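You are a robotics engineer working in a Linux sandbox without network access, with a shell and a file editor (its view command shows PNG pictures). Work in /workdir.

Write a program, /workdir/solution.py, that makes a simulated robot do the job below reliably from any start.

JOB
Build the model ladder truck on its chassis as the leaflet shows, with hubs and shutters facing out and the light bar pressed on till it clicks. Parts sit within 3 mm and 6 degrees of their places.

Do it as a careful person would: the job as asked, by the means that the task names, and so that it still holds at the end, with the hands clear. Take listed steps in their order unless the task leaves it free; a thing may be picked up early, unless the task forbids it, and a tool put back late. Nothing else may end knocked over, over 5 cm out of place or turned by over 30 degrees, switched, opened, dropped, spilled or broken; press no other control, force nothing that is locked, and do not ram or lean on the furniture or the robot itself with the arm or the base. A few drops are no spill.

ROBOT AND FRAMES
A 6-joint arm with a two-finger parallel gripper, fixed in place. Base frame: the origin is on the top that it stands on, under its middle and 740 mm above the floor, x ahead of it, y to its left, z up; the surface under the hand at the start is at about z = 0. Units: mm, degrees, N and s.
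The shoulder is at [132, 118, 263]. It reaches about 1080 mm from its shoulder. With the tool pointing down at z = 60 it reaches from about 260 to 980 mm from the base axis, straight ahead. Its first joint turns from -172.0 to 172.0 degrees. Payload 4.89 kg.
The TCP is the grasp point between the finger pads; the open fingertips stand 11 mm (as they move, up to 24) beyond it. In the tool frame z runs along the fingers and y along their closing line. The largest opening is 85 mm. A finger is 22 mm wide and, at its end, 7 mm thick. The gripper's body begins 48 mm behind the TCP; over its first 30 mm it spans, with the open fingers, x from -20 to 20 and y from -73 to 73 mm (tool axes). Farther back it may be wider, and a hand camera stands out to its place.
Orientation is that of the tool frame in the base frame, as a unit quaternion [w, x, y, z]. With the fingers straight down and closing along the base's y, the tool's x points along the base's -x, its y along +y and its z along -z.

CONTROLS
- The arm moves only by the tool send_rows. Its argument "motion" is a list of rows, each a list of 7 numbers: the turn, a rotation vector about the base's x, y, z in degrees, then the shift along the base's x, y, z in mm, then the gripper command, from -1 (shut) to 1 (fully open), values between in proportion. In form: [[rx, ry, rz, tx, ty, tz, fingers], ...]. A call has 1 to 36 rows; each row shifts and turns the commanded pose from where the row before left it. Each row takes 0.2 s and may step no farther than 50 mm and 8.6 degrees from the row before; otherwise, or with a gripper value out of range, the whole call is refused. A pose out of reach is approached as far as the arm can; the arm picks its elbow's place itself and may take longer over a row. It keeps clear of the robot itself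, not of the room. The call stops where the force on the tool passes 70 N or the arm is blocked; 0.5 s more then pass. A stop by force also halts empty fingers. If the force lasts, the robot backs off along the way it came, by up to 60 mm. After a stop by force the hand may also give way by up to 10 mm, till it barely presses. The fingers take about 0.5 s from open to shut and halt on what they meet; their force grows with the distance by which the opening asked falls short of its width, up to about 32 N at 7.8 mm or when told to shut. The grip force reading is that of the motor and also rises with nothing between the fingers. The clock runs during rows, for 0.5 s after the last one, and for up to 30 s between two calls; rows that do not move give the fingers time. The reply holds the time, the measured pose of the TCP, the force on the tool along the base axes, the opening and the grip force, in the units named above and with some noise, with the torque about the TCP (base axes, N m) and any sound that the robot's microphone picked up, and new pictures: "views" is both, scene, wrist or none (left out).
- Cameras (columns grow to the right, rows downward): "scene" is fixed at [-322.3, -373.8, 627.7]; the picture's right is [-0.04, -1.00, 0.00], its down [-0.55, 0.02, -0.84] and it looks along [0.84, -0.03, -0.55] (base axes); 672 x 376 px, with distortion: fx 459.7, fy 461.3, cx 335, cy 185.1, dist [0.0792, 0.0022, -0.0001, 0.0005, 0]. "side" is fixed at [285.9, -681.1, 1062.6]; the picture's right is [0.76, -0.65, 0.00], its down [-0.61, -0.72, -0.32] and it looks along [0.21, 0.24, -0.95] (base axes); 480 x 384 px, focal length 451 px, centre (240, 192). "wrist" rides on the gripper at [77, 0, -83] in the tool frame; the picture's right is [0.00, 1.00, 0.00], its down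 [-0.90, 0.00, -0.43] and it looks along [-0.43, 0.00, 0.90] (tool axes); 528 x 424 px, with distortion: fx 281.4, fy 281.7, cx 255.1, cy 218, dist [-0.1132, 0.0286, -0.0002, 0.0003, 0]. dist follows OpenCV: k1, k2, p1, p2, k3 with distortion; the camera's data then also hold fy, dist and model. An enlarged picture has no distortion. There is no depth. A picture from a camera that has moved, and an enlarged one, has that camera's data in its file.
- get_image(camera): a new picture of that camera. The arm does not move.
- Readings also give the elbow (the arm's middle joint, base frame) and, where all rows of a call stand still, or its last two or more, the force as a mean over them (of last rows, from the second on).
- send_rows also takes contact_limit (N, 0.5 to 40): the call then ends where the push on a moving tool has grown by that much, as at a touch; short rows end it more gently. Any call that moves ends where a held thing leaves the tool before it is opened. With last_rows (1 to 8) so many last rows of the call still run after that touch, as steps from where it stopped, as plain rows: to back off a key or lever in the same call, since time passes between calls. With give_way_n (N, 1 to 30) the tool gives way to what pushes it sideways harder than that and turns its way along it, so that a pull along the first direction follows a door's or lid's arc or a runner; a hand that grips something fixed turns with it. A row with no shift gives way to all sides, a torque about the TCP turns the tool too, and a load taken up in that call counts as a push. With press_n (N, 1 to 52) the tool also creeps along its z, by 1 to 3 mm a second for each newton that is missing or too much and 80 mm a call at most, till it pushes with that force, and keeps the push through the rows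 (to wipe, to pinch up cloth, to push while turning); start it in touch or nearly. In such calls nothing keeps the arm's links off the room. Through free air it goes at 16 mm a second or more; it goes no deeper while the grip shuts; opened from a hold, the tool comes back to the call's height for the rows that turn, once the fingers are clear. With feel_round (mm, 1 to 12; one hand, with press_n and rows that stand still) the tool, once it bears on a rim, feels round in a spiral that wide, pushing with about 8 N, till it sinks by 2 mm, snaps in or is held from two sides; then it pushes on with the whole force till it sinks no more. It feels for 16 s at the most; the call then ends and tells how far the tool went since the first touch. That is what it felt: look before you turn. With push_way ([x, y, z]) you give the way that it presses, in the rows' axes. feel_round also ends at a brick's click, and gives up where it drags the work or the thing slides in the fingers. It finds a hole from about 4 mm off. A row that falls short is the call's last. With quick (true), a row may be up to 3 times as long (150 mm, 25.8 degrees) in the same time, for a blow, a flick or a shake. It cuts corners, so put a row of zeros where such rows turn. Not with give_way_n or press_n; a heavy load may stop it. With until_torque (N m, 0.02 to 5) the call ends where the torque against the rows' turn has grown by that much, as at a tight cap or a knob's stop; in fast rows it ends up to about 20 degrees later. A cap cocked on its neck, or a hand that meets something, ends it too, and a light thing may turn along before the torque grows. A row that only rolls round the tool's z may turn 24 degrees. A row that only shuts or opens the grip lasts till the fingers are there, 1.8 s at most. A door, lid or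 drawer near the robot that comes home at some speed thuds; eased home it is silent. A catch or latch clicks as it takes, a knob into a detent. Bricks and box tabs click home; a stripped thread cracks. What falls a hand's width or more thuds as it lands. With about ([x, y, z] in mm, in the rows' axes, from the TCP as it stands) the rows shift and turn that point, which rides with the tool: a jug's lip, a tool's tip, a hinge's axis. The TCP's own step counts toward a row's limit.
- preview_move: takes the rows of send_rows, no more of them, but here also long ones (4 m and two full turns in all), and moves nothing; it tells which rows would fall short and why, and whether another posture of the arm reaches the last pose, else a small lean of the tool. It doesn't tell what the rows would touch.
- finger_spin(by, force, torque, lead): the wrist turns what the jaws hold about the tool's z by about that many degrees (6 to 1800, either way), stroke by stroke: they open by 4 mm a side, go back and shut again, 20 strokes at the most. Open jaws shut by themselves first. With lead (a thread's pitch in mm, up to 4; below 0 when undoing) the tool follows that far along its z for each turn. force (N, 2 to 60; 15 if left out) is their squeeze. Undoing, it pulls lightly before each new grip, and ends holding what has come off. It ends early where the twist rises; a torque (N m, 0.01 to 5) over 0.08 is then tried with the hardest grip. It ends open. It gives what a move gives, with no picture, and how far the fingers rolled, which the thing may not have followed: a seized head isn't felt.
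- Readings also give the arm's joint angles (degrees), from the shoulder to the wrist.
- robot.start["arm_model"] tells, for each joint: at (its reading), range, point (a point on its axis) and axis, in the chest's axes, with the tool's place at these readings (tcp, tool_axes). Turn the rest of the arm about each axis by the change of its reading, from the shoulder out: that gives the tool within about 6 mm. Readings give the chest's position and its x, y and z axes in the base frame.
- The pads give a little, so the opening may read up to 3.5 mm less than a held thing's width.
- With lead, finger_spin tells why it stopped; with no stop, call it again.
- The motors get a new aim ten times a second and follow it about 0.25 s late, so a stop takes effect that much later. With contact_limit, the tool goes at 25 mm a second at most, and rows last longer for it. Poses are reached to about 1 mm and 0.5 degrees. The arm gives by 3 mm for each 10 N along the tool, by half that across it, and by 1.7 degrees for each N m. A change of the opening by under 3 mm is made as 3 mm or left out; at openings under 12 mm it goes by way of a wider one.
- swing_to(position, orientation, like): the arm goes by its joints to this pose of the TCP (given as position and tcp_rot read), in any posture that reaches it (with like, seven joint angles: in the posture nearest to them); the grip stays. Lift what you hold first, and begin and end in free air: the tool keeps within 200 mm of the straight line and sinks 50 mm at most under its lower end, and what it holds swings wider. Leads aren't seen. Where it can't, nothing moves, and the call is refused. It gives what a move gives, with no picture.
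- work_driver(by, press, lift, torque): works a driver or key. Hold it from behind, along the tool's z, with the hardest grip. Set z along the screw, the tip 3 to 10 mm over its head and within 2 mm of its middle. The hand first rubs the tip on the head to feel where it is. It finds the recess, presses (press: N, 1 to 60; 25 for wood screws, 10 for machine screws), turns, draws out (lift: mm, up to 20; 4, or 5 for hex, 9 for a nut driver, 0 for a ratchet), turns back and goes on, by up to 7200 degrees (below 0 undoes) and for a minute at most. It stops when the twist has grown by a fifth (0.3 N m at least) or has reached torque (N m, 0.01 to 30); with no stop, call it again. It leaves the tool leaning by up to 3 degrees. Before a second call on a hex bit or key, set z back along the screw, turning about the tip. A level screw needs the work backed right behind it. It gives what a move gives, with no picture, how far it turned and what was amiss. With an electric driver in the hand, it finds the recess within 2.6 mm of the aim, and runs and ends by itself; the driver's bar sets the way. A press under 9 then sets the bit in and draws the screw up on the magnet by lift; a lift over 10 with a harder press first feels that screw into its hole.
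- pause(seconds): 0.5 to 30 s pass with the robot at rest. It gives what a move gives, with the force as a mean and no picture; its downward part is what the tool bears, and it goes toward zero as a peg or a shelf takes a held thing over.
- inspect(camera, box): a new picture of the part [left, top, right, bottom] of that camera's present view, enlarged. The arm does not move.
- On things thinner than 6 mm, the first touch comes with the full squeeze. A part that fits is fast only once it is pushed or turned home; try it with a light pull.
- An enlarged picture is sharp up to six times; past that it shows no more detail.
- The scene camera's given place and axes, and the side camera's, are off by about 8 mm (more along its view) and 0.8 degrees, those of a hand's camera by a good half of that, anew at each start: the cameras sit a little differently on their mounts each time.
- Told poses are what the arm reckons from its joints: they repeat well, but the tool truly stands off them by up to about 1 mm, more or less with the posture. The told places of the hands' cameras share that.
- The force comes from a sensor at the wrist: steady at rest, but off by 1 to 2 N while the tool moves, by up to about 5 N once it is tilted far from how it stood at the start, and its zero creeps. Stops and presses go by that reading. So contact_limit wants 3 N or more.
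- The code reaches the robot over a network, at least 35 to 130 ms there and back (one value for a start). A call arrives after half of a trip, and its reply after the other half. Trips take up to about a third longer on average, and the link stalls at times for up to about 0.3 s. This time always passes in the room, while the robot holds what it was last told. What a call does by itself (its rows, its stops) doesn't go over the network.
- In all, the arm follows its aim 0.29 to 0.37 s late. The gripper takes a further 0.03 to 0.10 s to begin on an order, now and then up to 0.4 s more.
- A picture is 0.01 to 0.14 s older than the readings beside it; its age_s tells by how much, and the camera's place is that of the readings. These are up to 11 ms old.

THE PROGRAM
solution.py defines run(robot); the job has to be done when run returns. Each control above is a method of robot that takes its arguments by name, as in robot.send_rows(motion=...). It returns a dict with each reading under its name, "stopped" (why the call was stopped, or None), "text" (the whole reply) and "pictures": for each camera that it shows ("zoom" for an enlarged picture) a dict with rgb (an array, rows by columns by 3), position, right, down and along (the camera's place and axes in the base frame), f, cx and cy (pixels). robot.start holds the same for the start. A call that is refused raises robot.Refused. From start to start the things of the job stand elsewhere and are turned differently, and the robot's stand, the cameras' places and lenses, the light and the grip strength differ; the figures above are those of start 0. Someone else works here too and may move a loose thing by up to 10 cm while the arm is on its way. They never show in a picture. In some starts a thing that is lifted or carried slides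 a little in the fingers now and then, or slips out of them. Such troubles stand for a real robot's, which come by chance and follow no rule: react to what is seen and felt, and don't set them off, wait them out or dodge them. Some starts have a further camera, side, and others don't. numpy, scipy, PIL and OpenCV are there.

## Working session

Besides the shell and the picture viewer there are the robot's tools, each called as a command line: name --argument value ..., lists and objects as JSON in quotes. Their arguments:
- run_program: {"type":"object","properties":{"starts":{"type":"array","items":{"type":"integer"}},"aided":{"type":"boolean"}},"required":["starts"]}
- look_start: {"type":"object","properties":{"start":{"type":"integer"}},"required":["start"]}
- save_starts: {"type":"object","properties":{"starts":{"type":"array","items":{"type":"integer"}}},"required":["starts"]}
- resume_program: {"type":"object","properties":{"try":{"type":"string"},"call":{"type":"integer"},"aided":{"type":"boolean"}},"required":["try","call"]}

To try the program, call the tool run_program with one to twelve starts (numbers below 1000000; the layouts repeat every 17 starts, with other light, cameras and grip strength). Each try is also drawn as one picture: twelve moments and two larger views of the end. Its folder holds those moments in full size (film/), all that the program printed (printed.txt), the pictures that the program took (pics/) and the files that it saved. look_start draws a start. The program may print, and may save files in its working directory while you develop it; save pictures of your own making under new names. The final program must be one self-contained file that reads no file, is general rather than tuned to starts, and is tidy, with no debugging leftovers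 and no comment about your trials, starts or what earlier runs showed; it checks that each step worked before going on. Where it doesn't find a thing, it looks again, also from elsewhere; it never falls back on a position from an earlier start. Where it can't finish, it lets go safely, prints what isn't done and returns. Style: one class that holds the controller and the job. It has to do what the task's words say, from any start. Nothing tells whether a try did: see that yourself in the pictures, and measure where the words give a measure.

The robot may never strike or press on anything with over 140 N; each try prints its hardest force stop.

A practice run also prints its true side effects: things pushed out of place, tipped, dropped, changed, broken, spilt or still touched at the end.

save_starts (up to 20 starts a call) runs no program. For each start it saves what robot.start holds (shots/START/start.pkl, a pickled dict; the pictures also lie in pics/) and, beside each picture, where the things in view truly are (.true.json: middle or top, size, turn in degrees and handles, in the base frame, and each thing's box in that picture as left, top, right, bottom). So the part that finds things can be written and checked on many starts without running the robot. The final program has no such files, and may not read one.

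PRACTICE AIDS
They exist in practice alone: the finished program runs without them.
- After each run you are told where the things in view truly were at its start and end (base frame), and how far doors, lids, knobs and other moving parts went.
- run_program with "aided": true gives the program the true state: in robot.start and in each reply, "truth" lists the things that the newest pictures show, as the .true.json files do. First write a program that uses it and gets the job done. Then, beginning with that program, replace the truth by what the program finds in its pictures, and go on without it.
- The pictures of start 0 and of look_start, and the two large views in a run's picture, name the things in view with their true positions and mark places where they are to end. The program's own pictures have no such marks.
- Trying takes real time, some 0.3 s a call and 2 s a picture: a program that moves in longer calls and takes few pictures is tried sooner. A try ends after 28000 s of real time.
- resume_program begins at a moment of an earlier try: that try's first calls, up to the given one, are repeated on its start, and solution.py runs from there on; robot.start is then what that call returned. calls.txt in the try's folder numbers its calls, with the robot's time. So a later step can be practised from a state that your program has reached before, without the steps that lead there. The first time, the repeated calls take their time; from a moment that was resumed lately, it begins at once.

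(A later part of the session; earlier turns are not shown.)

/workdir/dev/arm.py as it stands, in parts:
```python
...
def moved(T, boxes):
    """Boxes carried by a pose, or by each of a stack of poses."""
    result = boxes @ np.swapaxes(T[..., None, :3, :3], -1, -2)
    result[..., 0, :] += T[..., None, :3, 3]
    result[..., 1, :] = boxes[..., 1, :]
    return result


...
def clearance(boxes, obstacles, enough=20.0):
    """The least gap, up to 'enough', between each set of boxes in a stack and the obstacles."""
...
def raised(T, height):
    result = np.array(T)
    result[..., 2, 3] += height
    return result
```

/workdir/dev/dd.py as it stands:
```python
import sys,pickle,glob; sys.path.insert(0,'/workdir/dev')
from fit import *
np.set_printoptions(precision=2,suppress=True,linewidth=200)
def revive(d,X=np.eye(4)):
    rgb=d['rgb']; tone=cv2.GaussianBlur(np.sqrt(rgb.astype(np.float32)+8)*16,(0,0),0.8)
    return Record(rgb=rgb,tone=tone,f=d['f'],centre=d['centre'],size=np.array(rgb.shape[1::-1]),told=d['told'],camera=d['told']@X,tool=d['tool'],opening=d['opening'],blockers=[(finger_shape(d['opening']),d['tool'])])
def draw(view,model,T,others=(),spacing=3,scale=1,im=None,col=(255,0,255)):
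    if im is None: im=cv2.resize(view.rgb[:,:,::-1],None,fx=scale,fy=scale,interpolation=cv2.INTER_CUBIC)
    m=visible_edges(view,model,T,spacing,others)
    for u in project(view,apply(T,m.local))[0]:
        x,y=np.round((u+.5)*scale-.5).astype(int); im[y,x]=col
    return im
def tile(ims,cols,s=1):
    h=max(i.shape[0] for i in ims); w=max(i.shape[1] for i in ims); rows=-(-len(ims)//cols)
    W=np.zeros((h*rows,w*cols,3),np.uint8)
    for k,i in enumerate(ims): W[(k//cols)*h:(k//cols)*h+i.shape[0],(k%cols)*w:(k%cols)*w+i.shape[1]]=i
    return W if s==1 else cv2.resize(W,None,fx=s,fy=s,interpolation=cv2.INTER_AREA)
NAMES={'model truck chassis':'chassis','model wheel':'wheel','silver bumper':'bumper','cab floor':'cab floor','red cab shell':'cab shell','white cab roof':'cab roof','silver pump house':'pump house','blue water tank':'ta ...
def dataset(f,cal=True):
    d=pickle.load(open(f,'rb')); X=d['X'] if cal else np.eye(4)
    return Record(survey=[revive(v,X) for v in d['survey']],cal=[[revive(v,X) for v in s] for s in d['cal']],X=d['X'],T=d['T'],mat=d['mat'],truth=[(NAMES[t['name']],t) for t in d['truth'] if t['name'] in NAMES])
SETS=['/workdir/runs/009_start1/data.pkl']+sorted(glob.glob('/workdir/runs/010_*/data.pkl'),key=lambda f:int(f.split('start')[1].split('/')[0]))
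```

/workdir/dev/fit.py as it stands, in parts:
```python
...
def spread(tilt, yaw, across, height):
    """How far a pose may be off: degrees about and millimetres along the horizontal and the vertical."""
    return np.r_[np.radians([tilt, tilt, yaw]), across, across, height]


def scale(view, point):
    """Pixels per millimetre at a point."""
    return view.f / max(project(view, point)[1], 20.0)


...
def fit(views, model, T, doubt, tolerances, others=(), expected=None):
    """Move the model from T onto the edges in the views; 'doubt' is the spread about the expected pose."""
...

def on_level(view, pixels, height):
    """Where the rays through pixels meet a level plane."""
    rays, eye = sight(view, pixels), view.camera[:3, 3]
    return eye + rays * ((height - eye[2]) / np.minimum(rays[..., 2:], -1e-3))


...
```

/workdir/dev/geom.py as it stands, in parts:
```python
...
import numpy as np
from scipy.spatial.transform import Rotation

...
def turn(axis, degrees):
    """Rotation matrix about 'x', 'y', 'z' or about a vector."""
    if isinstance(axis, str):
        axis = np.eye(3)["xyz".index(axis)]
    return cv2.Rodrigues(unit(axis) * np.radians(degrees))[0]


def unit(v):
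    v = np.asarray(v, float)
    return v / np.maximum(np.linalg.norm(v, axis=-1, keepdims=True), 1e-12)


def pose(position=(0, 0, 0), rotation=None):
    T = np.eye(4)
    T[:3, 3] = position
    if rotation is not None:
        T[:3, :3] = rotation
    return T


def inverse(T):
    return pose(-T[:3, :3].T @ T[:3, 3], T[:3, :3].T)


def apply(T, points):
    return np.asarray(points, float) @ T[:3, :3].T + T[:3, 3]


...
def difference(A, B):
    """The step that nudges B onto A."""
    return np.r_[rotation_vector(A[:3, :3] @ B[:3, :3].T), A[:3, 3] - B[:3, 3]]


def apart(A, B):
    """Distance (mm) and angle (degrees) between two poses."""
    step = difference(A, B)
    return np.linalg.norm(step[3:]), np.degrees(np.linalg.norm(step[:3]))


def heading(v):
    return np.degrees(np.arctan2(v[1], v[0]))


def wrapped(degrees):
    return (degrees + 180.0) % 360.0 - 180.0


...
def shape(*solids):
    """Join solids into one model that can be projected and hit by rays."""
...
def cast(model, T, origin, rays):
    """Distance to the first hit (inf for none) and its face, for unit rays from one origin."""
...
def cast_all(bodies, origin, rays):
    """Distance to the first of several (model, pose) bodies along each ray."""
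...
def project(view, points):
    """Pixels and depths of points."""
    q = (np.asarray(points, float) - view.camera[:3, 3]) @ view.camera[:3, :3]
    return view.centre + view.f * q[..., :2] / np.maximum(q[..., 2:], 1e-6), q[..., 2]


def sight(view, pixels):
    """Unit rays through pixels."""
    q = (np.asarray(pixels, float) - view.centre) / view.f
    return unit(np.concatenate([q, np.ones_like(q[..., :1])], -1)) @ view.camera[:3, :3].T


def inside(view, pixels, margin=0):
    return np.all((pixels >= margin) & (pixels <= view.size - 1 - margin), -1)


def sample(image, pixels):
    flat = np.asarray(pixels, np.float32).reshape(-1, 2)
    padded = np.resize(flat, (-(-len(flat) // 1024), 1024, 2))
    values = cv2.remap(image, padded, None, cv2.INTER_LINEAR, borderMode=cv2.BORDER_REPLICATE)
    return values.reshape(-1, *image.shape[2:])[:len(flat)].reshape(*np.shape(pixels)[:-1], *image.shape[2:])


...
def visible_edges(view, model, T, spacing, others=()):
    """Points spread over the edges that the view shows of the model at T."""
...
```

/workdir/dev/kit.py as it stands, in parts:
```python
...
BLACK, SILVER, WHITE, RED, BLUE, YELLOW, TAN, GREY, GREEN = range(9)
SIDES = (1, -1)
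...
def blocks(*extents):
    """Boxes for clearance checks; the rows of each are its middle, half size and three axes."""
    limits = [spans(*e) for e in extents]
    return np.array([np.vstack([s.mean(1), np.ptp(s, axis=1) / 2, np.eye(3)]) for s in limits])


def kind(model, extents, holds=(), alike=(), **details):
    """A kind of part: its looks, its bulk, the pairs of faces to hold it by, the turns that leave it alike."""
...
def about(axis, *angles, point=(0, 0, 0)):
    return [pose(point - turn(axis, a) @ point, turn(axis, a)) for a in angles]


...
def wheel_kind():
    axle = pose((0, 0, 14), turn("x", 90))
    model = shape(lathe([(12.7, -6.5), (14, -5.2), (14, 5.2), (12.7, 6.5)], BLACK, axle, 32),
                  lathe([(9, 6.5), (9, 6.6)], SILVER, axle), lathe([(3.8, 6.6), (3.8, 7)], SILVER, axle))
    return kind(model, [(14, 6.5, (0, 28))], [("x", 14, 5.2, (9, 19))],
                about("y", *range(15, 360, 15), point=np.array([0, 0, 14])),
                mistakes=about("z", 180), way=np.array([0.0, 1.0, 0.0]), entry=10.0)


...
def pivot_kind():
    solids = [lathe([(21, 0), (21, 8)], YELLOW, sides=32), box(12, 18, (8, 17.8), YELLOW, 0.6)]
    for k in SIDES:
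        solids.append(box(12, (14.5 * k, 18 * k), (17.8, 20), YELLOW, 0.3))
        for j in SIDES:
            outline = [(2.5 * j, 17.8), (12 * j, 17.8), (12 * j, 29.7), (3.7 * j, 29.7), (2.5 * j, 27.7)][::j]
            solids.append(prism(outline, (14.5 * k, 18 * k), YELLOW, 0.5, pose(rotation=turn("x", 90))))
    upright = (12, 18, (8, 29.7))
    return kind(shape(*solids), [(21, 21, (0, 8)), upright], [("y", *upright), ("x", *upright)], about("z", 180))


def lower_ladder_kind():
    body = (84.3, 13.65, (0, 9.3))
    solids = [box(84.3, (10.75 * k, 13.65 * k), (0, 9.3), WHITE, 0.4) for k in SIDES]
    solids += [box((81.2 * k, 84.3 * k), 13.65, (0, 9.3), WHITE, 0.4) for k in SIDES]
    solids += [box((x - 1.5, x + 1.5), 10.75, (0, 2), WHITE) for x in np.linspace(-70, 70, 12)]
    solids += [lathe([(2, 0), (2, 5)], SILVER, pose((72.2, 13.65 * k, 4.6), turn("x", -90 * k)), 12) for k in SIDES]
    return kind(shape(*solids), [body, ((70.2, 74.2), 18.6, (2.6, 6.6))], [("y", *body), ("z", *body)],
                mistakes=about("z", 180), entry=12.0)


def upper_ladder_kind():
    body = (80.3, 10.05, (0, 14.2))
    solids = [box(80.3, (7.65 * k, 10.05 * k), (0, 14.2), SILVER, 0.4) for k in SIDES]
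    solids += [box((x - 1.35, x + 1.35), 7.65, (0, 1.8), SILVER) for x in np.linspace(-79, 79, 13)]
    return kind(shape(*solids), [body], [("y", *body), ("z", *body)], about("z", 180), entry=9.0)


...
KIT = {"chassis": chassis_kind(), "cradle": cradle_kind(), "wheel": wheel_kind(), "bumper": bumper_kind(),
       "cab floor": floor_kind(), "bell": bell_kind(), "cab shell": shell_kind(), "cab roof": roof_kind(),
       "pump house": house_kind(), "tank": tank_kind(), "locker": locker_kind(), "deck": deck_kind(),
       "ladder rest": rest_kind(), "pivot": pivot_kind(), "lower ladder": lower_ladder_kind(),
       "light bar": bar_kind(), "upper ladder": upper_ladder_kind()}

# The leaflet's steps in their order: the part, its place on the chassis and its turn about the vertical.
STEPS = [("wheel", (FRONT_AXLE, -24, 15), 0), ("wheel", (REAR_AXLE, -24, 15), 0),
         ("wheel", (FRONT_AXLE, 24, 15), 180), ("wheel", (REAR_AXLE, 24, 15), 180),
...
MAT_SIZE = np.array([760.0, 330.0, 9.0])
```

```bash
cd /workdir; python - <<'E'
s=open('dev/fit.py').read()
a=s.index('def on_level'); open('dev/fit.py','w').write(s[:a].rstrip()+'\n'); tail=s[a:]
head='''from fit import *


# ---------------------------------------------------------------- finding parts

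CELL, LEVEL, DIRECTIONS = 2.0, 3.0, 8
FACES = [np.eye(3), turn("x", 90), turn("x", -90), turn("y", 90), turn("y", -90), turn("x", 180)]


def ramp(value, low, high):
    return np.clip((value - low) / (high - low), 0, 1)


def colour_likeness(rgb):
    """How well each pixel passes for each of the kit's colours."""
    r, g, b = np.moveaxis(np.log(rgb.astype(np.float32) + 6), -1, 0)
    redder, bluer, value = r - g, b - g, rgb.max(-1).astype(np.float32)
    red = ramp(redder + bluer, 0.08, 0.3) * ramp(redder, 0.1, 0.3)
    blue = ramp(bluer - redder, 0.4, 0.6)
    warm = ramp(-bluer, 0.17, 0.33) * ramp(redder, -0.12, 0) * (1 - red)
    green = ramp(-redder - bluer, 0.12, 0.28) * (1 - warm)
    plain = np.clip(1 - red - blue - warm - green, 0, 1)
    likeness = {BLACK: np.maximum(plain * ramp(value, 160, 85), green * ramp(value, 50, 30)),
                SILVER: plain * ramp(value, 60, 150), WHITE: plain * ramp(value, 70, 170),
                RED: red, BLUE: blue, YELLOW: warm, TAN: warm, GREY: plain * ramp(value, 260, 200), GREEN: green}
    return np.stack([likeness[k] for k in range(GREEN + 1)], -1)


def colour_agreement(views, model, T, others=()):
    """The share of the model's visible surface that has its colour in the views, and that surface (mm2)."""
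    agreeing = area = 0.0
    for view in views:
        eye, size = view.camera[:3, 3], scale(view, apply(T, model.middle))
        corners = project(view, apply(T, model.corners))[0]
        low, high = np.maximum(corners.min(0), 1), np.minimum(corners.max(0), view.size - 2)
        if np.any(high - low < 2):
            continue
        pitch = max(1.5, np.sqrt(np.prod(high - low) / 1200))
        pixels = np.mgrid[low[0]:high[0]:pitch, low[1]:high[1]:pitch].reshape(2, -1).T
        rays = sight(view, pixels)
        distance, face = cast(model, T, eye, rays)
        shows = distance < cast_all([*view.blockers, *others], eye, rays)
        if not shows.any():
            continue
        colour, upward = model.colour[face[shows]], model.normals[face[shows]] @ T[2, :3]
        likeness = colour_likeness(sample(view.rgb, pixels[shows]))
        own = likeness[np.arange(len(colour)), colour]
        mirrors = np.isin(colour, (SILVER, WHITE)) & (upward < 0.7)
        own = np.where(mirrors, np.maximum(own, 0.7 * (1 - likeness[:, RED]) * (1 - likeness[:, BLUE])), own)
        agreeing, area = agreeing + own.sum() * (pitch / size) ** 2, area + len(own) * (pitch / size) ** 2
    return agreeing / max(area, 1e-6), area


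def plan_layer(views, origin, cells):
    """Colours and edge directions of what lies in one level plane, averaged over the views."""
    total = np.zeros((cells[1], cells[0], GREEN + 1 + DIRECTIONS), np.float32)
    count = np.full(total.shape[:2], 0.3, np.float32)
    angles = np.arange(DIRECTIONS, dtype=np.float32) * np.float32(2 * np.pi / DIRECTIONS)
    for view in views:
        corners = on_level(view, np.array([(0, 0), (1, 0), (0, 1), (1, 1)]) * view.size, origin[2, 3])
        corners = apply(inverse(origin), corners)[:, :2] / CELL
        low, high = np.maximum(corners.min(0), 0).astype(int), np.minimum(corners.max(0), cells).astype(int)
        if np.any(high - low < 4):
            continue
        grid = np.moveaxis(np.mgrid[low[0]:high[0], low[1]:high[1], :1][..., 0].T, -1, -1) * CELL
        pixels = project(view, apply(origin, grid))[0].astype(np.float32)
        if not hasattr(view, "soft"):
            view.soft = cv2.GaussianBlur(view.rgb, (0, 0), 0.35 * CELL * scale(view, apply(origin, grid.mean((0, 1)))))
        rgb = cv2.remap(view.soft, pixels, None, cv2.INTER_LINEAR, borderMode=cv2.BORDER_REPLICATE)
        tone = np.sqrt(rgb.astype(np.float32) + 8) * 16
        gx, gy = (cv2.Sobel(tone, -1, dx, 1 - dx, scale=1 / 8) for dx in (1, 0))
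        along, cross, power = (np.sum(t, 2, keepdims=True) for t in (gx * gx - gy * gy, 2 * gx * gy, gx * gx + gy * gy))
        edges = np.maximum(along * np.cos(angles) + cross * np.sin(angles), 0) / (power + 14.0 ** 2)
        seen = inside(view, pixels, 3)
        window = np.s_[low[1]:high[1], low[0]:high[0]]
        total[window] += np.concatenate([colour_likeness(rgb), edges ** 2], 2) * seen[..., None]
        count[window] += seen
    return np.moveaxis(total * (255 / count[..., None]), 2, 0).astype(np.uint8)


def make_plan(views, frame, low, high, supports):
    """A stack of level plans over a rectangle of the frame; 'supports' are the boxes that things can lie on."""
    margin = 160.0
    origin = frame @ pose((*np.subtract(low, margin), -MAT_SIZE[2]))
    cells = ((np.subtract(high, low) + 2 * margin) / CELL).astype(int)
    first = int(margin / CELL)
    spots = np.mgrid[first:cells[0] - first:2, first:cells[1] - first:2].reshape(2, -1).T
    points = apply(origin, np.c_[spots * CELL, np.zeros(len(spots))])
    ground = np.zeros(len(spots))
    for support in supports:
        over = np.all(np.abs((points - support[0]) @ support[2:4].T) < support[1, :2], 1)
        ground[over] = np.maximum(ground[over], support[0, 2] + support[1, 2] - origin[2, 3])
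    ground = np.round(ground / LEVEL).astype(int)
    levels = ground.max() + 24
    return Record(views=views, origin=origin, cells=cells, spots=spots, ground=ground, filled=np.zeros(levels, bool),
                  layers=np.zeros((levels, GREEN + 1 + DIRECTIONS, cells[1], cells[0]), np.uint8))


def resting(model, face):
    """The model's pose when it lies on a level plane, turned by 'face', with its middle over the origin."""
    middle = face @ model.middle
    return pose((-middle[0], -middle[1], -(model.corners @ face[2]).min()), face)


def distinct_faces(part):
    faces = []
    for face in FACES:
        if not any(np.allclose(face[2] @ T[:3, :3], other[2], atol=0.01) for T in part.alike for other in faces):
            faces.append(face)
    return faces


def top_pattern(model, T):
    """Points to test for a model seen from above: on its surface, just beside it and on its edges."""
    eye, random = np.array([0.0, 0.0, 4000.0]), np.random.default_rng(0)
    xy = np.arange(-model.radius - 8, model.radius + 8, 1.0)
    grid = np.stack([*np.meshgrid(xy, xy), np.zeros((len(xy),) * 2)], -1)
    rays = unit(grid.reshape(-1, 3) - eye)
    distance, face = (a.reshape(grid.shape[:2]) for a in cast(model, T, eye, rays))
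    grid[..., 2] = np.where(face >= 0, eye[2] + np.minimum(distance, 1e5) * rays[:, 2].reshape(face.shape), 0)
    away, nearest = ndimage.distance_transform_edt(face < 0, return_indices=True)
    grid[..., 2], colour = grid[..., 2][tuple(nearest)], model.colour[face[tuple(nearest)]]
    share = np.where(face >= 0, np.bincount(colour[face >= 0])[colour] ** -0.5, 0).ravel()
    on = random.choice(share.size, 70, p=share / share.sum())
    beside = random.choice(np.flatnonzero((away > 2.5) & (away < 6)), 40)
    above = Record(camera=pose(eye, np.diag([1.0, -1.0, -1.0])), f=16000.0, centre=np.full(2, 800.0),
                   size=np.full(2, 1600), blockers=[])
    edges = visible_edges(above, model, T, 3)
    on_edge = random.choice(len(edges.local), 140)
    grid, colour = grid.reshape(-1, 3), colour.ravel()
    return Record(points=np.vstack([grid[on], grid[beside], apply(T, edges.local[on_edge])]),
                  colour=np.r_[colour[on], colour[beside]], normal=-heading(edges.normal[on_edge].T),
                  weight=np.r_[np.full(70, 0.45 / 70), np.full(40, -0.25 / 40), np.full(140, 0.8 / 140)] / 255)


def pattern_scores(plan, pattern, spots, ground, yaw, count):
    """How well the first 'count' points of a pattern agree with the plan at each spot."""
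    direction = np.round((pattern.normal + yaw) * DIRECTIONS / 180).astype(int) % DIRECTIONS
    channel = np.r_[pattern.colour, GREEN + 1 + direction][:count]
    x, y, z = np.round(pattern.points[:count] @ turn("z", yaw).T / [CELL, CELL, LEVEL]).astype(int).T
    z = np.minimum(z, 23)
    for level in np.unique(np.unique(ground)[:, None] + np.unique(z)):
        if not plan.filled[level]:
            plan.layers[level] = plan_layer(plan.views, raised(plan.origin, level * LEVEL), plan.cells)
            plan.filled[level] = True
    a, b, c, _ = plan.layers.strides
    index = (ground * a + spots[:, 1] * c + spots[:, 0])[:, None] + (z * a + channel * b + y * c + x)
    return plan.layers.ravel().take(index, mode="clip").astype(np.float32) @ pattern.weight[:count].astype(np.float32)


def search_plan(plan, model, face, count):
    """The likeliest poses, with their scores, of a model that lies on the given face."""
    T = resting(model, face)
    pattern = top_pattern(model, T)
    step = min(15.0, np.degrees(7.0 / model.radius))
    yaws = np.arange(0, 360, step)
    coarse = np.array([pattern_scores(plan, pattern, plan.spots, plan.ground, yaw, 110) for yaw in yaws])
    best, found = coarse.max(0), []
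    near = np.mgrid[-3:4, -3:4].reshape(2, -1).T
    for _ in range(10 * count):
        k = best.argmax()
        spots, ground = plan.spots[k] + near, np.full(len(near), plan.ground[k])
        best[np.abs(plan.spots - plan.spots[k]).max(1) <= 3] = -1
        turns = yaws[coarse[:, k].argmax()] + np.add.outer(np.arange(4) * 90, np.arange(-3, 4) * step / 3).ravel()
        fine = np.array([pattern_scores(plan, pattern, spots, ground, yaw, 250) for yaw in turns])
        i, j = np.unravel_index(fine.argmax(), fine.shape)
        found.append((fine[i, j], plan.origin @ pose((*spots[j] * CELL, ground[j] * LEVEL), turn("z", turns[i])) @ T))
    kept = []
    for score, place in sorted(found, key=lambda entry: -entry[0]):
        if all(np.linalg.norm(apply(place, model.middle) - apply(other, model.middle)) > 10 for _, other in kept):
            kept.append((score, place))
    return kept[:count]


'''
open('dev/detect.py','w').write(head.replace("np.moveaxis(np.mgrid[low[0]:high[0], low[1]:high[1], :1][..., 0].T, -1, -1)","np.mgrid[low[0]:high[0], low[1]:high[1], :1][..., 0].T")+tail)
s=open('dev/geom.py').read().replace("from scipy.spatial","from scipy import ndimage\nfrom scipy.spatial"); open('dev/geom.py','w').write(s)
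s=open('dev/motion.py').read().replace("from fit import","from detect import"); open('dev/motion.py','w').write(s)
s=open('dev/dd.py').read().replace("from fit import","from detect import"); open('dev/dd.py','w').write(s)
s=open('dev/kit.py').read()
s=s.replace('''KIT = {''','''KIT = {''').replace('''
# The leaflet's steps''','''KIT["cradled wheel"] = kind(shape(*KIT["wheel"].model.solids, *KIT["cradle"].model.solids), [(17.3, 12.15, (0, 28))])

# The leaflet's steps''')
open('dev/kit.py','w').write(s)
E
cat > /tmp/a.py <<'E'
import sys,time; sys.path.insert(0,'dev')
from dd import *
for f in SETS[:1]+SETS[-2:]:
    d=dataset(f); t0=time.time()
    mat=d.T@pose((0,-82,0)); mat=pose(mat[:3,3],turn('z',heading(mat[:3,0])))
    plan=make_plan(d.survey,mat,(-450,-220),(450,250),moved(mat,blocks((380,165,(-9,0)))))
    print(f)
    for n,k in KIT.items():
        if n in('wheel','cradle'): continue
        t1=time.time(); out=search_plan(plan,k.model,FACES[0],7 if 'wheel' in n else 4); s=''
        for sc,T in out:
            tr=[t for m,t in d.truth if m==n.replace('cradled ','')]
            e=min([np.linalg.norm(apply(T,k.model.middle)[:2]-t['centre'][:2]) for t in tr]+[999])
            s+=' %.2f%s'%(sc,'*%.0f'%e if e<8 else '' if tr else str(np.round(apply(inverse(d.T),T[:3,3])[:2]).astype(int)))
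        print('%-14s %.1fs'%(n,time.time()-t1),s)
    print(time.time()-t0)
L=plan.layers[12]
cv2.imwrite('/tmp/m1.png',tile([L[c] for c in range(0)]+[cv2.merge([L[BLUE],L[GREEN],L[RED]]),cv2.merge([L[BLACK],L[WHITE],L[YELLOW]]),cv2.merge([L[9],L[11],L[13]])],2))
E
python /tmp/a.py
```

```text
/workdir/runs/009_start1/data.pkl
chassis        2.8s  0.76*1 0.62 0.56 0.55
bumper         0.7s  0.95*1 0.69 0.69 0.69
cab floor      0.6s  0.55*2 0.35 0.34 0.34
bell           0.5s  0.64[ 278 -212] 0.43[-328   60] 0.43[ 154 -204] 0.43[-312   42]
cab shell      0.3s  0.62*2 0.39 0.30 0.29
cab roof       0.3s  0.88*0 0.77 0.74 0.59
pump house     0.4s  0.85*1 0.57 0.57 0.42
tank           0.5s  0.69*2 0.63 0.59*7 0.55
locker         0.4s  0.87*1 0.86*3 0.81 0.80
deck           0.4s  1.01*2 0.68 0.67 0.50
ladder rest    0.2s  0.56 0.52 0.52*2 0.51
pivot          0.2s  0.66*1 0.45 0.38 0.34
lower ladder   0.5s  0.84[ -20 -158] 0.72[  -8 -158] 0.68[ -32 -158] 0.66[ -46 -158]
light bar      0.2s  0.82[-356 -180] 0.45[196 -46] 0.44[200  14] 0.44[198 -16]
upper ladder   0.5s  0.75[ -34 -212] 0.73[  -8 -212] 0.70[   6 -212] 0.69[ -46 -212]
cradled wheel  0.3s  0.65*1 0.64*2 0.61*1 0.58*2 0.51 0.38 0.37
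8.742008686065674
/workdir/runs/010_start11/data.pkl
chassis        2.9s  0.78*1 0.63 0.57 0.57
bumper         0.7s  0.92*1 0.71 0.69 0.67
cab floor      0.7s  0.44*2 0.36 0.32 0.31
bell           0.6s  0.69[ 136 -226] 0.48[ 144 -102] 0.44[ 150 -112] 0.41[-256   86]
cab shell      0.3s  0.64*1 0.37 0.33 0.28
cab roof       0.3s  0.85*1 0.73 0.69 0.59
pump house     0.4s  0.75*0 0.48*5 0.40 0.40
tank           0.5s  0.70*1 0.58 0.55 0.53
locker         0.4s  0.98*2 0.90*2 0.88 0.81
deck           0.4s  0.96*1 0.72 0.70 0.60
ladder rest    0.2s  0.56*3 0.56 0.55 0.53
pivot          0.3s  0.67*2 0.44 0.41 0.41
lower ladder   0.6s  0.85[ -20 -158] 0.70[  -8 -158] 0.66[ -32 -158] 0.63[ -46 -158]
light bar      0.2s  0.77[-378 -122] 0.40[ 230 -238] 0.40[ 228 -216] 0.40[ 224 -190]
upper ladder   0.5s  0.75[-132 -218] 0.70[-146 -216] 0.64[-120 -218] 0.63[-158 -214]
cradled wheel  0.3s  0.64*2 0.64*2 0.62*2 0.60*2 0.48 0.43 0.27
9.241320371627808
/workdir/runs/010_start12/data.pkl
chassis        2.8s  0.82*1 0.67 0.61 0.60
bumper         0.7s  0.90*1 0.71 0.69 0.67
cab floor      0.6s  0.66*0 0.37 0.35 0.34
bell           0.6s  0.63[276 -56] 0.46[ 130 -226] 0.43[ 130 -240] 0.43[ 140 -220]
cab shell      0.3s  0.63*2 0.33 0.32 0.31
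cab roof       0.3s  0.85*1 0.78 0.74 0.60
pump house     0.4s  0.86*2 0.51 0.51 0.43
tank           0.4s  0.76*2 0.60 0.58 0.55
locker         0.4s  0.98*2 0.88*2 0.87 0.82
deck           0.4s  0.98*3 0.72 0.70 0.56
ladder rest    0.3s  0.56 0.51 0.51 0.49
pivot          0.3s  0.68*2 0.50 0.43 0.42
lower ladder   0.6s  0.83[ -20 -158] 0.67[ -32 -158] 0.66[  -8 -158] 0.61[   6 -158]
light bar      0.2s  0.74[-242 -234] 0.48[352  48] 0.46[354  32] 0.45[356  14]
upper ladder   0.5s  0.78[ -20 -212] 0.72[ -34 -212] 0.71[  -8 -212] 0.69[   6 -212]
cradled wheel  0.5s  0.67*1 0.65*2 0.64*2 0.62*0 0.36 0.36 0.35
9.389259815216064
```

```bash
cd /workdir; python - <<'E'
s=open('dev/detect.py').read()
s=s.replace('''def search_plan(plan, model, face, count):
    """The likeliest poses, with their scores, of a model that lies on the given face."""''','''def search_plan(plan, model, face, count, taken):
    """The likeliest poses of a model that lies on the given face, outside the boxes that are taken."""''')
s=s.replace('''    best, found = coarse.max(0), []
''','''    best, found = coarse.max(0), []
    middles = apply(plan.origin, np.c_[plan.spots * CELL, plan.ground * LEVEL + apply(T, model.middle)[2]])
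    for block in taken:
        best[np.all(np.abs((middles - block[0]) @ block[2:].T) < block[1] + 4, 1)] = -1
''')
s=s.replace('''    for score, place in sorted(found, key=lambda entry: -entry[0]):
        if all(np.linalg.norm(apply(place, model.middle) - apply(other, model.middle)) > 10 for _, other in kept):
            kept.append((score, place))
    return kept[:count]
''','''    for _, place in sorted(found, key=lambda entry: -entry[0]):
        if all(np.linalg.norm(apply(place, model.middle) - apply(other, model.middle)) > 15 for other in kept):
            kept.append(place)
    return kept[:count]


def appraise(views, model, T, doubt, tolerances, others=(), expected=None):
    """Fit the model and rate it by its edges and colours; 'evidence' grows with what is seen of it."""
    result = fit(views, model, T, doubt, tolerances, others, expected)
    result.colour, area = colour_agreement(views, model, result.pose, others)
    result.rating = result.support * result.colour
    result.evidence = result.count * (result.support - 0.5) + area * (result.colour - 0.5) / 12
    return result


def best_variant(views, part, first, doubt, tolerances, others=()):
    """The best of a fitted pose and the poses that it is easily mistaken for; 'lead' is by how much."""
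    results = [first] + [appraise(views, part.model, first.pose @ T, doubt, tolerances, others) for T in part.mistakes]
    best = max(results, key=lambda r: r.evidence)
    rivals = [r.evidence for r in results if np.any(np.greater(apart(r.pose, best.pose), (4, 20)))]
    best.lead = best.evidence - max(rivals, default=-np.inf)
    return best


def views_of(views, point, count):
    """The views that show a point nearest to their middle."""
    off = [np.abs(project(v, point)[0] / v.size - 0.5).max() for v in views]
    return [views[k] for k in np.argsort(off)[:count] if off[k] < 0.55]


def detect(plan, part, faces, known):
    """The best rated pose of a part in the plan that does not run into the known pieces."""
    taken = np.concatenate([np.zeros((0, 5, 3))] + [moved(p.pose, p.kind.bulk) for p in known])
    others, results = [(p.kind.model, p.pose) for p in known], []
    for face in faces:
        for T in search_plan(plan, part.model, face, 4, taken):
            views = views_of(plan.views, apply(T, part.model.middle), 4)
            result = appraise(views, part.model, T, spread(3, 4, 4, 3), (2.5, 1.5, 0.8), others)
            if clearance(moved(result.pose, part.bulk), taken) > -3:
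                results.append((result, views))
    if not results:
        return Record(rating=0.0)
    result, views = max(results, key=lambda entry: entry[0].rating)
    result.all = sorted([r.rating for r, _ in results])[::-1]
    best = best_variant(views, part, result, spread(3, 4, 4, 3), (2.5, 1.5, 0.8), others)
    best.all = result.all
    return best
''')
open('dev/detect.py','w').write(s)
s=open('dev/kit.py').read()
s=s.replace('''mistakes=about("z", 180), entry=12.0)''','''mistakes=about("z", 180) + [pose((12.7 * k, 0, 0)) for k in SIDES], entry=12.0)''')
s=s.replace('''about("z", 180), entry=9.0)''','''about("z", 180),
                mistakes=[pose((13.2 * k, 0, 0)) for k in SIDES], entry=9.0)''')
s=s.replace('''[(17.3, 12.15, (0, 28))])''','''[(17.3, 12.15, (0, 28))],
                            mistakes=about("z", 180))''')
open('dev/kit.py','w').write(s)
E
cat > /tmp/a.py <<'E'
import sys,time; sys.path.insert(0,'dev')
from dd import *
ORDER=['chassis','deck','cab roof','pump house','tank','locker','locker','cab shell','cab floor','lower ladder','upper ladder','pivot']+['cradled wheel']*4+['bumper','light bar','bell','ladder rest']
def one(f):
    d=dataset(f); t0=time.time()
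    mat=d.T@pose((0,-82,0)); mat=pose(mat[:3,3],turn('z',heading(mat[:3,0])))
    plan=make_plan(d.survey,mat,(-450,-220),(450,250),moved(mat,blocks((380,165,(-9,0)))))
    known=[]; out=[]
    for n in ORDER:
        k=KIT[n]; r=detect(plan,k,FACES[:1],known)
        if r.rating<.3: r2=detect(plan,k,distinct_faces(k)[1:],known); r=max(r,r2,key=lambda r:r.rating)
        T=r.pose; known.append(Record(kind=k,pose=T))
        tr=[t for m,t in d.truth if m==n.replace('cradled ','')]; flag=''
        if tr:
            t=min(tr,key=lambda t:np.linalg.norm(apply(T,k.model.middle)[:2]-t['centre'][:2])); e=np.linalg.norm(apply(T,k.model.middle)[:2]-t['centre'][:2])
            a=abs(wrapped(heading(T[:3,0])-t['yaw'])); a=min(a,180-a) if len(k.alike)>1 or 'wheel' in n else a
            if e>3 or a>4: flag='!%.0fmm,%.0fdeg,lead%.0f'%(e,a,r.lead)
        elif 'ladder' in n: flag=str(np.round(np.r_[apply(inverse(d.T),T[:3,3])[:2],wrapped(heading(T[:3,0])-heading(d.T[:3,0]))]).astype(int))
        tilt=np.degrees(np.arccos(T[2,2]))
        out.append((n,r.support,r.colour,r.rating,(r.all+[0])[1],r.lead,flag+(' t%.0f'%tilt if tilt>3 else '')))
    return f,out,time.time()-t0
from multiprocessing import Pool
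R=Pool(2).map(one,SETS)
for i,n in enumerate(ORDER):
    v=np.array([o[i][1:6] for _,o,_ in R]); print('%-14s'%n,'sup %.2f-%.2f col %.2f-%.2f rat %.2f-%.2f second max %.2f lead min %.0f'%(v[:,0].min(),v[:,0].max(),v[:,1].min(),v[:,1].max(),v[:,2].min(),v[:,2].max(),v[:,3].max(),v[:,4].min()),'; '.join(f.split('start')[1][:-9]+':'+o[i][6] for f,o,_ in R if o[i][6]))
print(R[0][2])
E
OMP_NUM_THREADS=1 python /tmp/a.py
```

```text
chassis        sup 0.80-0.83 col 0.86-0.97 rat 0.69-0.80 second max 0.61 lead min 898 
deck           sup 0.68-0.81 col 0.96-0.99 rat 0.66-0.78 second max 0.61 lead min 34 
cab roof       sup 0.73-0.79 col 0.96-0.99 rat 0.72-0.78 second max 0.45 lead min 18 6: t9
pump house     sup 0.74-0.83 col 0.88-0.95 rat 0.66-0.79 second max 0.36 lead min inf 4: t3; 8: t7
tank           sup 0.77-0.83 col 0.89-1.00 rat 0.74-0.82 second max 0.74 lead min inf 5: t9
locker         sup 0.79-0.85 col 0.80-0.96 rat 0.65-0.80 second max 0.63 lead min 73 
locker         sup 0.58-0.85 col 0.74-0.98 rat 0.45-0.83 second max 0.53 lead min 128 11:!23mm,0deg,lead255; 12:!14mm,179deg,lead130 t15
cab shell      sup 0.77-0.83 col 0.83-0.94 rat 0.66-0.77 second max 0.26 lead min 42 
cab floor      sup 0.71-0.78 col 0.89-0.95 rat 0.65-0.73 second max 0.47 lead min 292 3: t10; 11: t10
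lower ladder   sup 0.80-0.82 col 0.83-0.93 rat 0.66-0.75 second max 0.61 lead min 35 1:[ -20 -157    0] t4; 0:[ -20 -158    0] t4; 2:[ -20 -157    0]; 3:[ -20 -157    0] t5; 4:[ -19 -157    0] t4; 5:[ -20 -157    0] t4; 6:[ -56 -160  180] t4; 7:[ -20 -157    0] t4; 8:[ -20 -157    0] t4; 9:[ -20 -157    0] t5; 10:[ -20 -158    0] t4; 11:[ -20 -157    0] t4; 12:[ -20 -157    0] t4
upper ladder   sup 0.79-0.82 col 0.83-0.87 rat 0.67-0.71 second max 0.62 lead min 52 1:[ -20 -212  180]; 0:[ -19 -213  180]; 2:[ -20 -212  180]; 3:[ -19 -212  180]; 4:[ -19 -212 -180]; 5:[ -19 -213  180] t3; 6:[ -20 -212  180]; 7:[ -19 -212  180]; 8:[ -20 -212  180]; 9:[ -45 -231 -171]; 10:[ -19 -213  180]; 11:[-132 -218  173]; 12:[ -20 -212  180]
pivot          sup 0.52-0.80 col 0.94-1.00 rat 0.49-0.80 second max 0.41 lead min inf 0:!1mm,69deg,leadinf; 6:!1mm,71deg,leadinf t5
cradled wheel  sup 0.76-0.80 col 0.74-0.89 rat 0.56-0.70 second max 0.69 lead min 3 1: t4; 0: t3; 2: t4; 3: t4; 4: t4; 6: t3; 7: t5; 8: t3; 9: t4; 10: t4; 11: t5; 12: t4
cradled wheel  sup 0.75-0.79 col 0.75-0.89 rat 0.59-0.69 second max 0.66 lead min 3 1: t3; 0: t3; 2: t3; 3: t4; 5: t3; 6: t3; 7: t4; 8: t4; 9: t5; 10: t3; 11: t4; 12: t4
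cradled wheel  sup 0.75-0.79 col 0.73-0.88 rat 0.56-0.69 second max 0.65 lead min 2 1: t5; 0: t5; 2: t4; 3: t3; 4: t5; 5: t3; 6: t5; 7: t4; 8: t4; 9: t4; 10: t5; 11: t3; 12: t5
cradled wheel  sup 0.75-0.79 col 0.70-0.87 rat 0.54-0.68 second max 0.26 lead min 4 1: t3; 0: t4; 2: t4; 3: t4; 4: t4; 5: t4; 6: t4; 7: t3; 8: t3; 9: t4; 10: t4; 11: t4; 12: t4
bumper         sup 0.64-0.79 col 0.81-0.96 rat 0.52-0.76 second max 0.50 lead min 10 2: t3; 3: t4; 6:!411mm,124deg,lead10 t13; 7: t4; 9: t3; 10: t5; 11: t5
light bar      sup 0.76-0.82 col 0.83-0.93 rat 0.64-0.75 second max 0.21 lead min inf 6: t4; 8: t3
bell           sup 0.69-0.79 col 0.91-0.98 rat 0.65-0.77 second max 0.14 lead min inf 
ladder rest    sup 0.48-0.79 col 0.73-0.94 rat 0.43-0.72 second max 0.36 lead min inf 12:!175mm,16deg,leadinf t3
14.139676094055176
```

```bash
cd /workdir; cat > /tmp/b.py <<'E'
import sys,time; sys.path.insert(0,'dev')
from dd import *
ims=[]
for f,n,j in [(SETS[6],'bumper',0),(SETS[12],'ladder rest',0),(SETS[12],'locker',1),(SETS[11],'locker',1)]:
    d=dataset(f); t=[t for m,t in d.truth if m==n][j]; c=np.array(t['centre']); print(t)
    vs=views_of(d.survey,c,4)
    for v in (vs+vs+vs+vs)[:4]:
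        u=project(v,c)[0]; ims.append(cv2.getRectSubPix(v.rgb[:,:,::-1].copy(),(300,240),(float(u[0]),float(u[1]))))
cv2.imwrite('/tmp/m1.png',tile(ims,4))
for f in SETS:
    d=dataset(f); o=[]
    for v in d.survey:
        P=apply(d.T,[(x,100,-9) for x in range(-350,350,10)]); u=project(v,P)[0]; u=u[inside(v,u,3)]
        if len(u): o.append(sample(v.rgb,u))
    c=np.log(np.vstack(o)+6.); print(np.percentile(c[:,2]-c[:,0],[10,50,90]),np.exp(np.percentile(c.max(1),[10,50,90])),end='; ')
E
python /tmp/b.py
```

```text
{'name': 'silver bumper', 'centre': [502.0, 207.0, 16.0], 'size': [18.0, 58.0, 18.0], 'yaw': 34.0, 'tilt': 14, 'foot_top_z': [0.0, 32.0]}
{'name': 'black ladder rest', 'centre': [523.0, -139.0, 7.0], 'size': [13.0, 36.0, 27.0], 'yaw': 167.0, 'tilt': 90, 'foot_top_z': [0.0, 13.0]}
{'name': 'red side locker', 'centre': [877.0, -626.0, 23.0], 'size': [116.0, 13.0, 28.0], 'yaw': 51.0, 'tilt': 0, 'foot_top_z': [9.0, 37.0]}
{'name': 'red side locker', 'centre': [673.0, -723.0, 23.0], 'size': [116.0, 13.0, 28.0], 'yaw': -132.0, 'tilt': 0, 'foot_top_z': [9.0, 37.0]}
[0.14 0.16 0.22] [109. 166. 220.]; [0.06 0.08 0.09] [108. 147. 176.]; [0.02 0.04 0.06] [ 89.  128.  158.5]; [0.07 0.08 0.1 ] [ 92.39 127.5  162.  ]; [-0.74  0.04  0.07] [ 83. 124. 171.]; [0.02 0.03 0.05] [103.8 145.  173. ]; [0.1  0.13 0.17] [ 86.4 130.  168.6]; [0.04 0.06 0.08] [115.2 151.  191. ]; [-0.01  0.01  0.03] [ 96.9 141.5 170. ]; [-0.03 -0.01  0.03] [ 84.39 140.5  178.  ]; [-0.04 -0.02  0.  ] [ 91. 140. 159.]; [0.1  0.13 0.3 ] [ 74.9 149.5 188. ]; [0.03 0.05 0.08] [ 79.6 117.  152. ]; 
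```

View /tmp/m1.png

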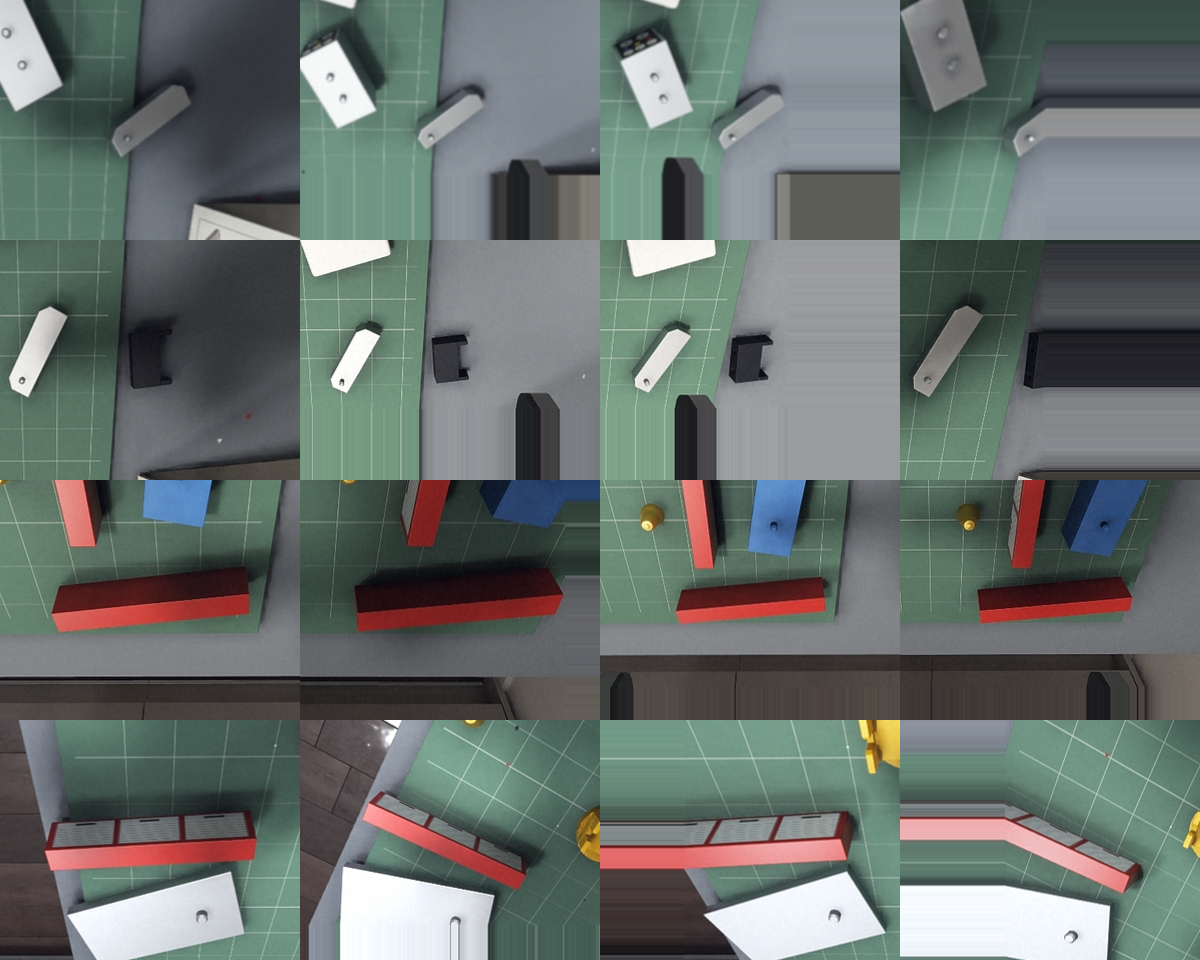

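```bash
cd /workdir; python - <<'E'
s=open('dev/detect.py').read()
s=s.replace('''    ground = np.zeros(len(spots))
    for support in supports:
        over = np.all(np.abs((points - support[0]) @ support[2:4].T) < support[1, :2], 1)
        ground[over] = np.maximum(ground[over], support[0, 2] + support[1, 2] - origin[2, 3])
    ground = np.round(ground / LEVEL).astype(int)
''','''    heights = np.zeros((2, len(spots)))
    for support, (height, rim) in itertools.product(supports, zip(heights, (-15, 25))):
        over = np.all(np.abs((points - support[0]) @ support[2:4].T) < support[1, :2] + rim, 1)
        height[over] = np.maximum(height[over], support[0, 2] + support[1, 2] - origin[2, 3])
    either = heights[0] != heights[1]
    spots, ground = np.vstack([spots, spots[either]]), np.round(np.r_[heights[0], heights[1, either]] / LEVEL).astype(int)
''')
s=s.replace('''def pattern_scores(plan, pattern, spots, ground, yaw, count):
    """How well the first 'count' points of a pattern agree with the plan at each spot."""''','''def pattern_scores(plan, pattern, spots, ground, yaw, stride):
    """How well a pattern, thinned out by 'stride', agrees with the plan at each spot."""''')
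s=s.replace("[:count]\n    x, y, z = np.round(pattern.points[:count]","[::stride]\n    x, y, z = np.round(pattern.points[::stride]").replace("pattern.weight[:count]","pattern.weight[::stride]")
s=s.replace("yaw, 110)","yaw, 2)").replace("yaw, 250)","yaw, 1)").replace("min(15.0, np.degrees(7.0 / model.radius))","np.clip(np.degrees(5.0 / model.radius), 3.0, 10.0)")
s=s.replace('''best[np.abs(plan.spots - plan.spots[k]).max(1) <= 3] = -1''','''best[(np.abs(plan.spots - plan.spots[k]).max(1) <= 3) & (plan.ground == plan.ground[k])] = -1''')
s=s.replace('''if all(np.linalg.norm(apply(place, model.middle) - apply(other, model.middle)) > 15 for other in kept):''','''if all(np.linalg.norm(apply(place, model.middle) - apply(other, model.middle)) > 8 for other in kept):''')
s=s.replace("face, 4, taken","face, 6, taken").replace("range(10 * count)","range(8 * count)")
open('dev/detect.py','w').write(s)
s=open('dev/kit.py').read()
s=s.replace('''[("y", *upright), ("x", *upright)], about("z", 180))''','''[("y", *upright), ("x", *upright)], about("z", 180),
                mistakes=about("z", *range(30, 180, 30)))''')
open('dev/kit.py','w').write(s)
E
sed -i "s/r.rating<.3:/r.rating<.58:/; s/(' t%.0f'%tilt if tilt>3 else '')/(' t%.0f'%tilt if tilt>6 else '')/; s/elif 'ladder' in n: flag/elif 0: flag/" /tmp/a.py; OMP_NUM_THREADS=1 python /tmp/a.py
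```

```text
chassis        sup 0.80-0.83 col 0.86-0.97 rat 0.69-0.80 second max 0.67 lead min 898 
deck           sup 0.68-0.79 col 0.96-0.99 rat 0.66-0.78 second max 0.74 lead min 22 
cab roof       sup 0.65-0.79 col 0.96-0.99 rat 0.64-0.78 second max 0.76 lead min 0 6: t7; 11:!1mm,180deg,lead0
pump house     sup 0.74-0.82 col 0.88-0.95 rat 0.66-0.78 second max 0.76 lead min inf 8: t8
tank           sup 0.77-0.83 col 0.89-1.00 rat 0.74-0.82 second max 0.82 lead min inf 5: t9
locker         sup 0.79-0.84 col 0.80-0.96 rat 0.65-0.80 second max 0.72 lead min 95 
locker         sup 0.69-0.85 col 0.86-0.98 rat 0.60-0.83 second max 0.59 lead min 73 12:!14mm,179deg,lead463 t179
cab shell      sup 0.77-0.83 col 0.83-0.94 rat 0.66-0.77 second max 0.75 lead min 39 
cab floor      sup 0.71-0.78 col 0.89-0.95 rat 0.65-0.73 second max 0.70 lead min 311 3: t10; 11: t10
lower ladder   sup 0.80-0.82 col 0.83-0.93 rat 0.66-0.75 second max 0.65 lead min 32 
upper ladder   sup 0.79-0.82 col 0.83-0.87 rat 0.67-0.71 second max 0.66 lead min 52 
pivot          sup 0.73-0.80 col 0.99-1.00 rat 0.72-0.80 second max 0.79 lead min 82 
cradled wheel  sup 0.76-0.80 col 0.74-0.89 rat 0.56-0.70 second max 0.69 lead min 3 
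cradled wheel  sup 0.75-0.79 col 0.75-0.89 rat 0.59-0.69 second max 0.66 lead min 3 
cradled wheel  sup 0.75-0.79 col 0.73-0.88 rat 0.56-0.69 second max 0.65 lead min 2 
cradled wheel  sup 0.75-0.79 col 0.70-0.87 rat 0.54-0.68 second max 0.29 lead min 4 
bumper         sup 0.72-0.79 col 0.84-0.97 rat 0.61-0.76 second max 0.72 lead min 10 6:!418mm,125deg,lead10 t75
light bar      sup 0.77-0.82 col 0.83-0.94 rat 0.64-0.76 second max 0.75 lead min inf 
bell           sup 0.69-0.79 col 0.91-0.98 rat 0.66-0.77 second max 0.74 lead min inf 
ladder rest    sup 0.61-0.79 col 0.73-0.99 rat 0.49-0.76 second max 0.76 lead min inf 6:!430mm,50deg,leadinf t172; 12:!1mm,74deg,leadinf t89
31.298652410507202
```

```bash
cd /workdir; cat > /tmp/b.py <<'E'
import sys,time; sys.path.insert(0,'dev')
from dd import *
ims=[]
for f,n,j in [(SETS[6],'bumper',0),(SETS[12],'locker',1)]:
    d=dataset(f); t=[t for m,t in d.truth if m==n][j]; c=np.array(t['centre']); k=KIT[n]
    mat=d.T@pose((0,-82,0)); mat=pose(mat[:3,3],turn('z',heading(mat[:3,0])))
    plan=make_plan(d.survey,mat,(-450,-220),(450,250),moved(mat,blocks((380,165,(-9,0)))))
    T=pose((*c[:2],9 if j else 6),turn('z',t['yaw'])); vs=views_of(d.survey,c,4)
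    for doubt,tol in[(spread(3,4,4,3),(2.5,1.5,.8)),(spread(8,4,4,4),(3.5,2.5,2,1.5,1,.8))]:
        r=appraise(vs,k.model,T,doubt,tol); print('truth',r.support,r.colour,difference(r.pose,T))
    pat=top_pattern(k.model,resting(k.model,FACES[0])); L=inverse(plan.origin)@T
    sp=np.round(L[:2,3]/CELL).astype(int)+np.mgrid[-2:3,-2:3].reshape(2,-1).T
    print([pattern_scores(plan,pat,sp,np.full(25,g),heading(L[:3,0]),1).max() for g in range(4)])
    for C in search_plan(plan,k.model,FACES[0],10,[]):
        L=inverse(plan.origin)@C; sc=pattern_scores(plan,pat,np.round(L[None,:2,3]/CELL).astype(int),np.array([round(L[2,3]/3)]),heading(L[:3,0]),1)
        r=appraise(views_of(d.survey,C[:3,3],4),k.model,C,spread(3,4,4,3),(2.5,1.5,.8)); print(sc,(inverse(T)@C)[:3,3],round(wrapped(heading(C[:3,0])-t['yaw'])),'%.2f %.2f'%(r.support,r.colour))
E
python /tmp/b.py
```

```text
truth 0.6848834021086679 0.7725473784313859 [-0.16 -0.02  0.05 -0.68 -2.01  0.17]
truth 0.7016151249254049 0.7776368176986344 [-0.22 -0.03  0.02 -0.48 -2.97  0.49]
[np.float32(0.38353014), np.float32(0.40267435), np.float32(0.42217854), np.float32(0.4262647)]
[0.71] [ 255.04 -450.15    2.13] 147 0.53 0.99
[0.7] [ 334.58 -503.9     2.13] -31 0.38 0.99
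[0.65] [-143.89  -26.05    2.13] -50 0.54 0.99
[0.61] [ 282.81 -444.78    2.13] 59 0.37 0.98
[0.61] [ 260.42 -477.92    2.13] -126 0.38 0.99
[0.61] [ 329.21 -476.13    2.13] 56 0.37 0.99
[0.6] [-140.93    3.33    2.13] 41 0.37 0.99
[0.58] [ 306.81 -509.27    2.13] -123 0.37 1.00
[0.57] [-171.62  -24.21   -6.87] -141 0.48 0.96
[0.57] [-171.62  -24.21    2.13] -141 0.49 0.96
truth 0.835308316484176 0.9893430619265358 [-0.   -0.01  0.01  0.62  0.8   0.08]
truth 0.8351965989709665 0.9896800052571733 [-0.   -0.01  0.01  0.61  0.8   0.1 ]
[np.float32(0.41672125), np.float32(0.81902796), np.float32(0.85296845), np.float32(0.8625273)]
[0.98] [-20.04  99.99  -0.3 ] 84 0.81 0.80
[0.93] [-19.   109.93  -0.3 ] 84 0.72 0.71
[0.88] [-0.28 -0.71 -0.3 ] -179 0.72 0.46
[0.88] [-21.08  90.04  -0.3 ] 82 0.73 0.78
[0.8] [-21.91  82.09  -0.3 ] 82 0.69 0.76
[0.78] [-17.34 125.84  -0.3 ] 85 0.61 0.60
[0.78] [-8.24  0.12 -0.3 ] 179 0.62 0.44
[0.75] [11.86  0.03 -0.3 ] -179 0.64 0.45
[0.75] [-16.4   -1.04  -0.3 ] -179 0.61 0.44
[0.73] [-23.15  70.15  -0.3 ] 82 0.61 0.71
```

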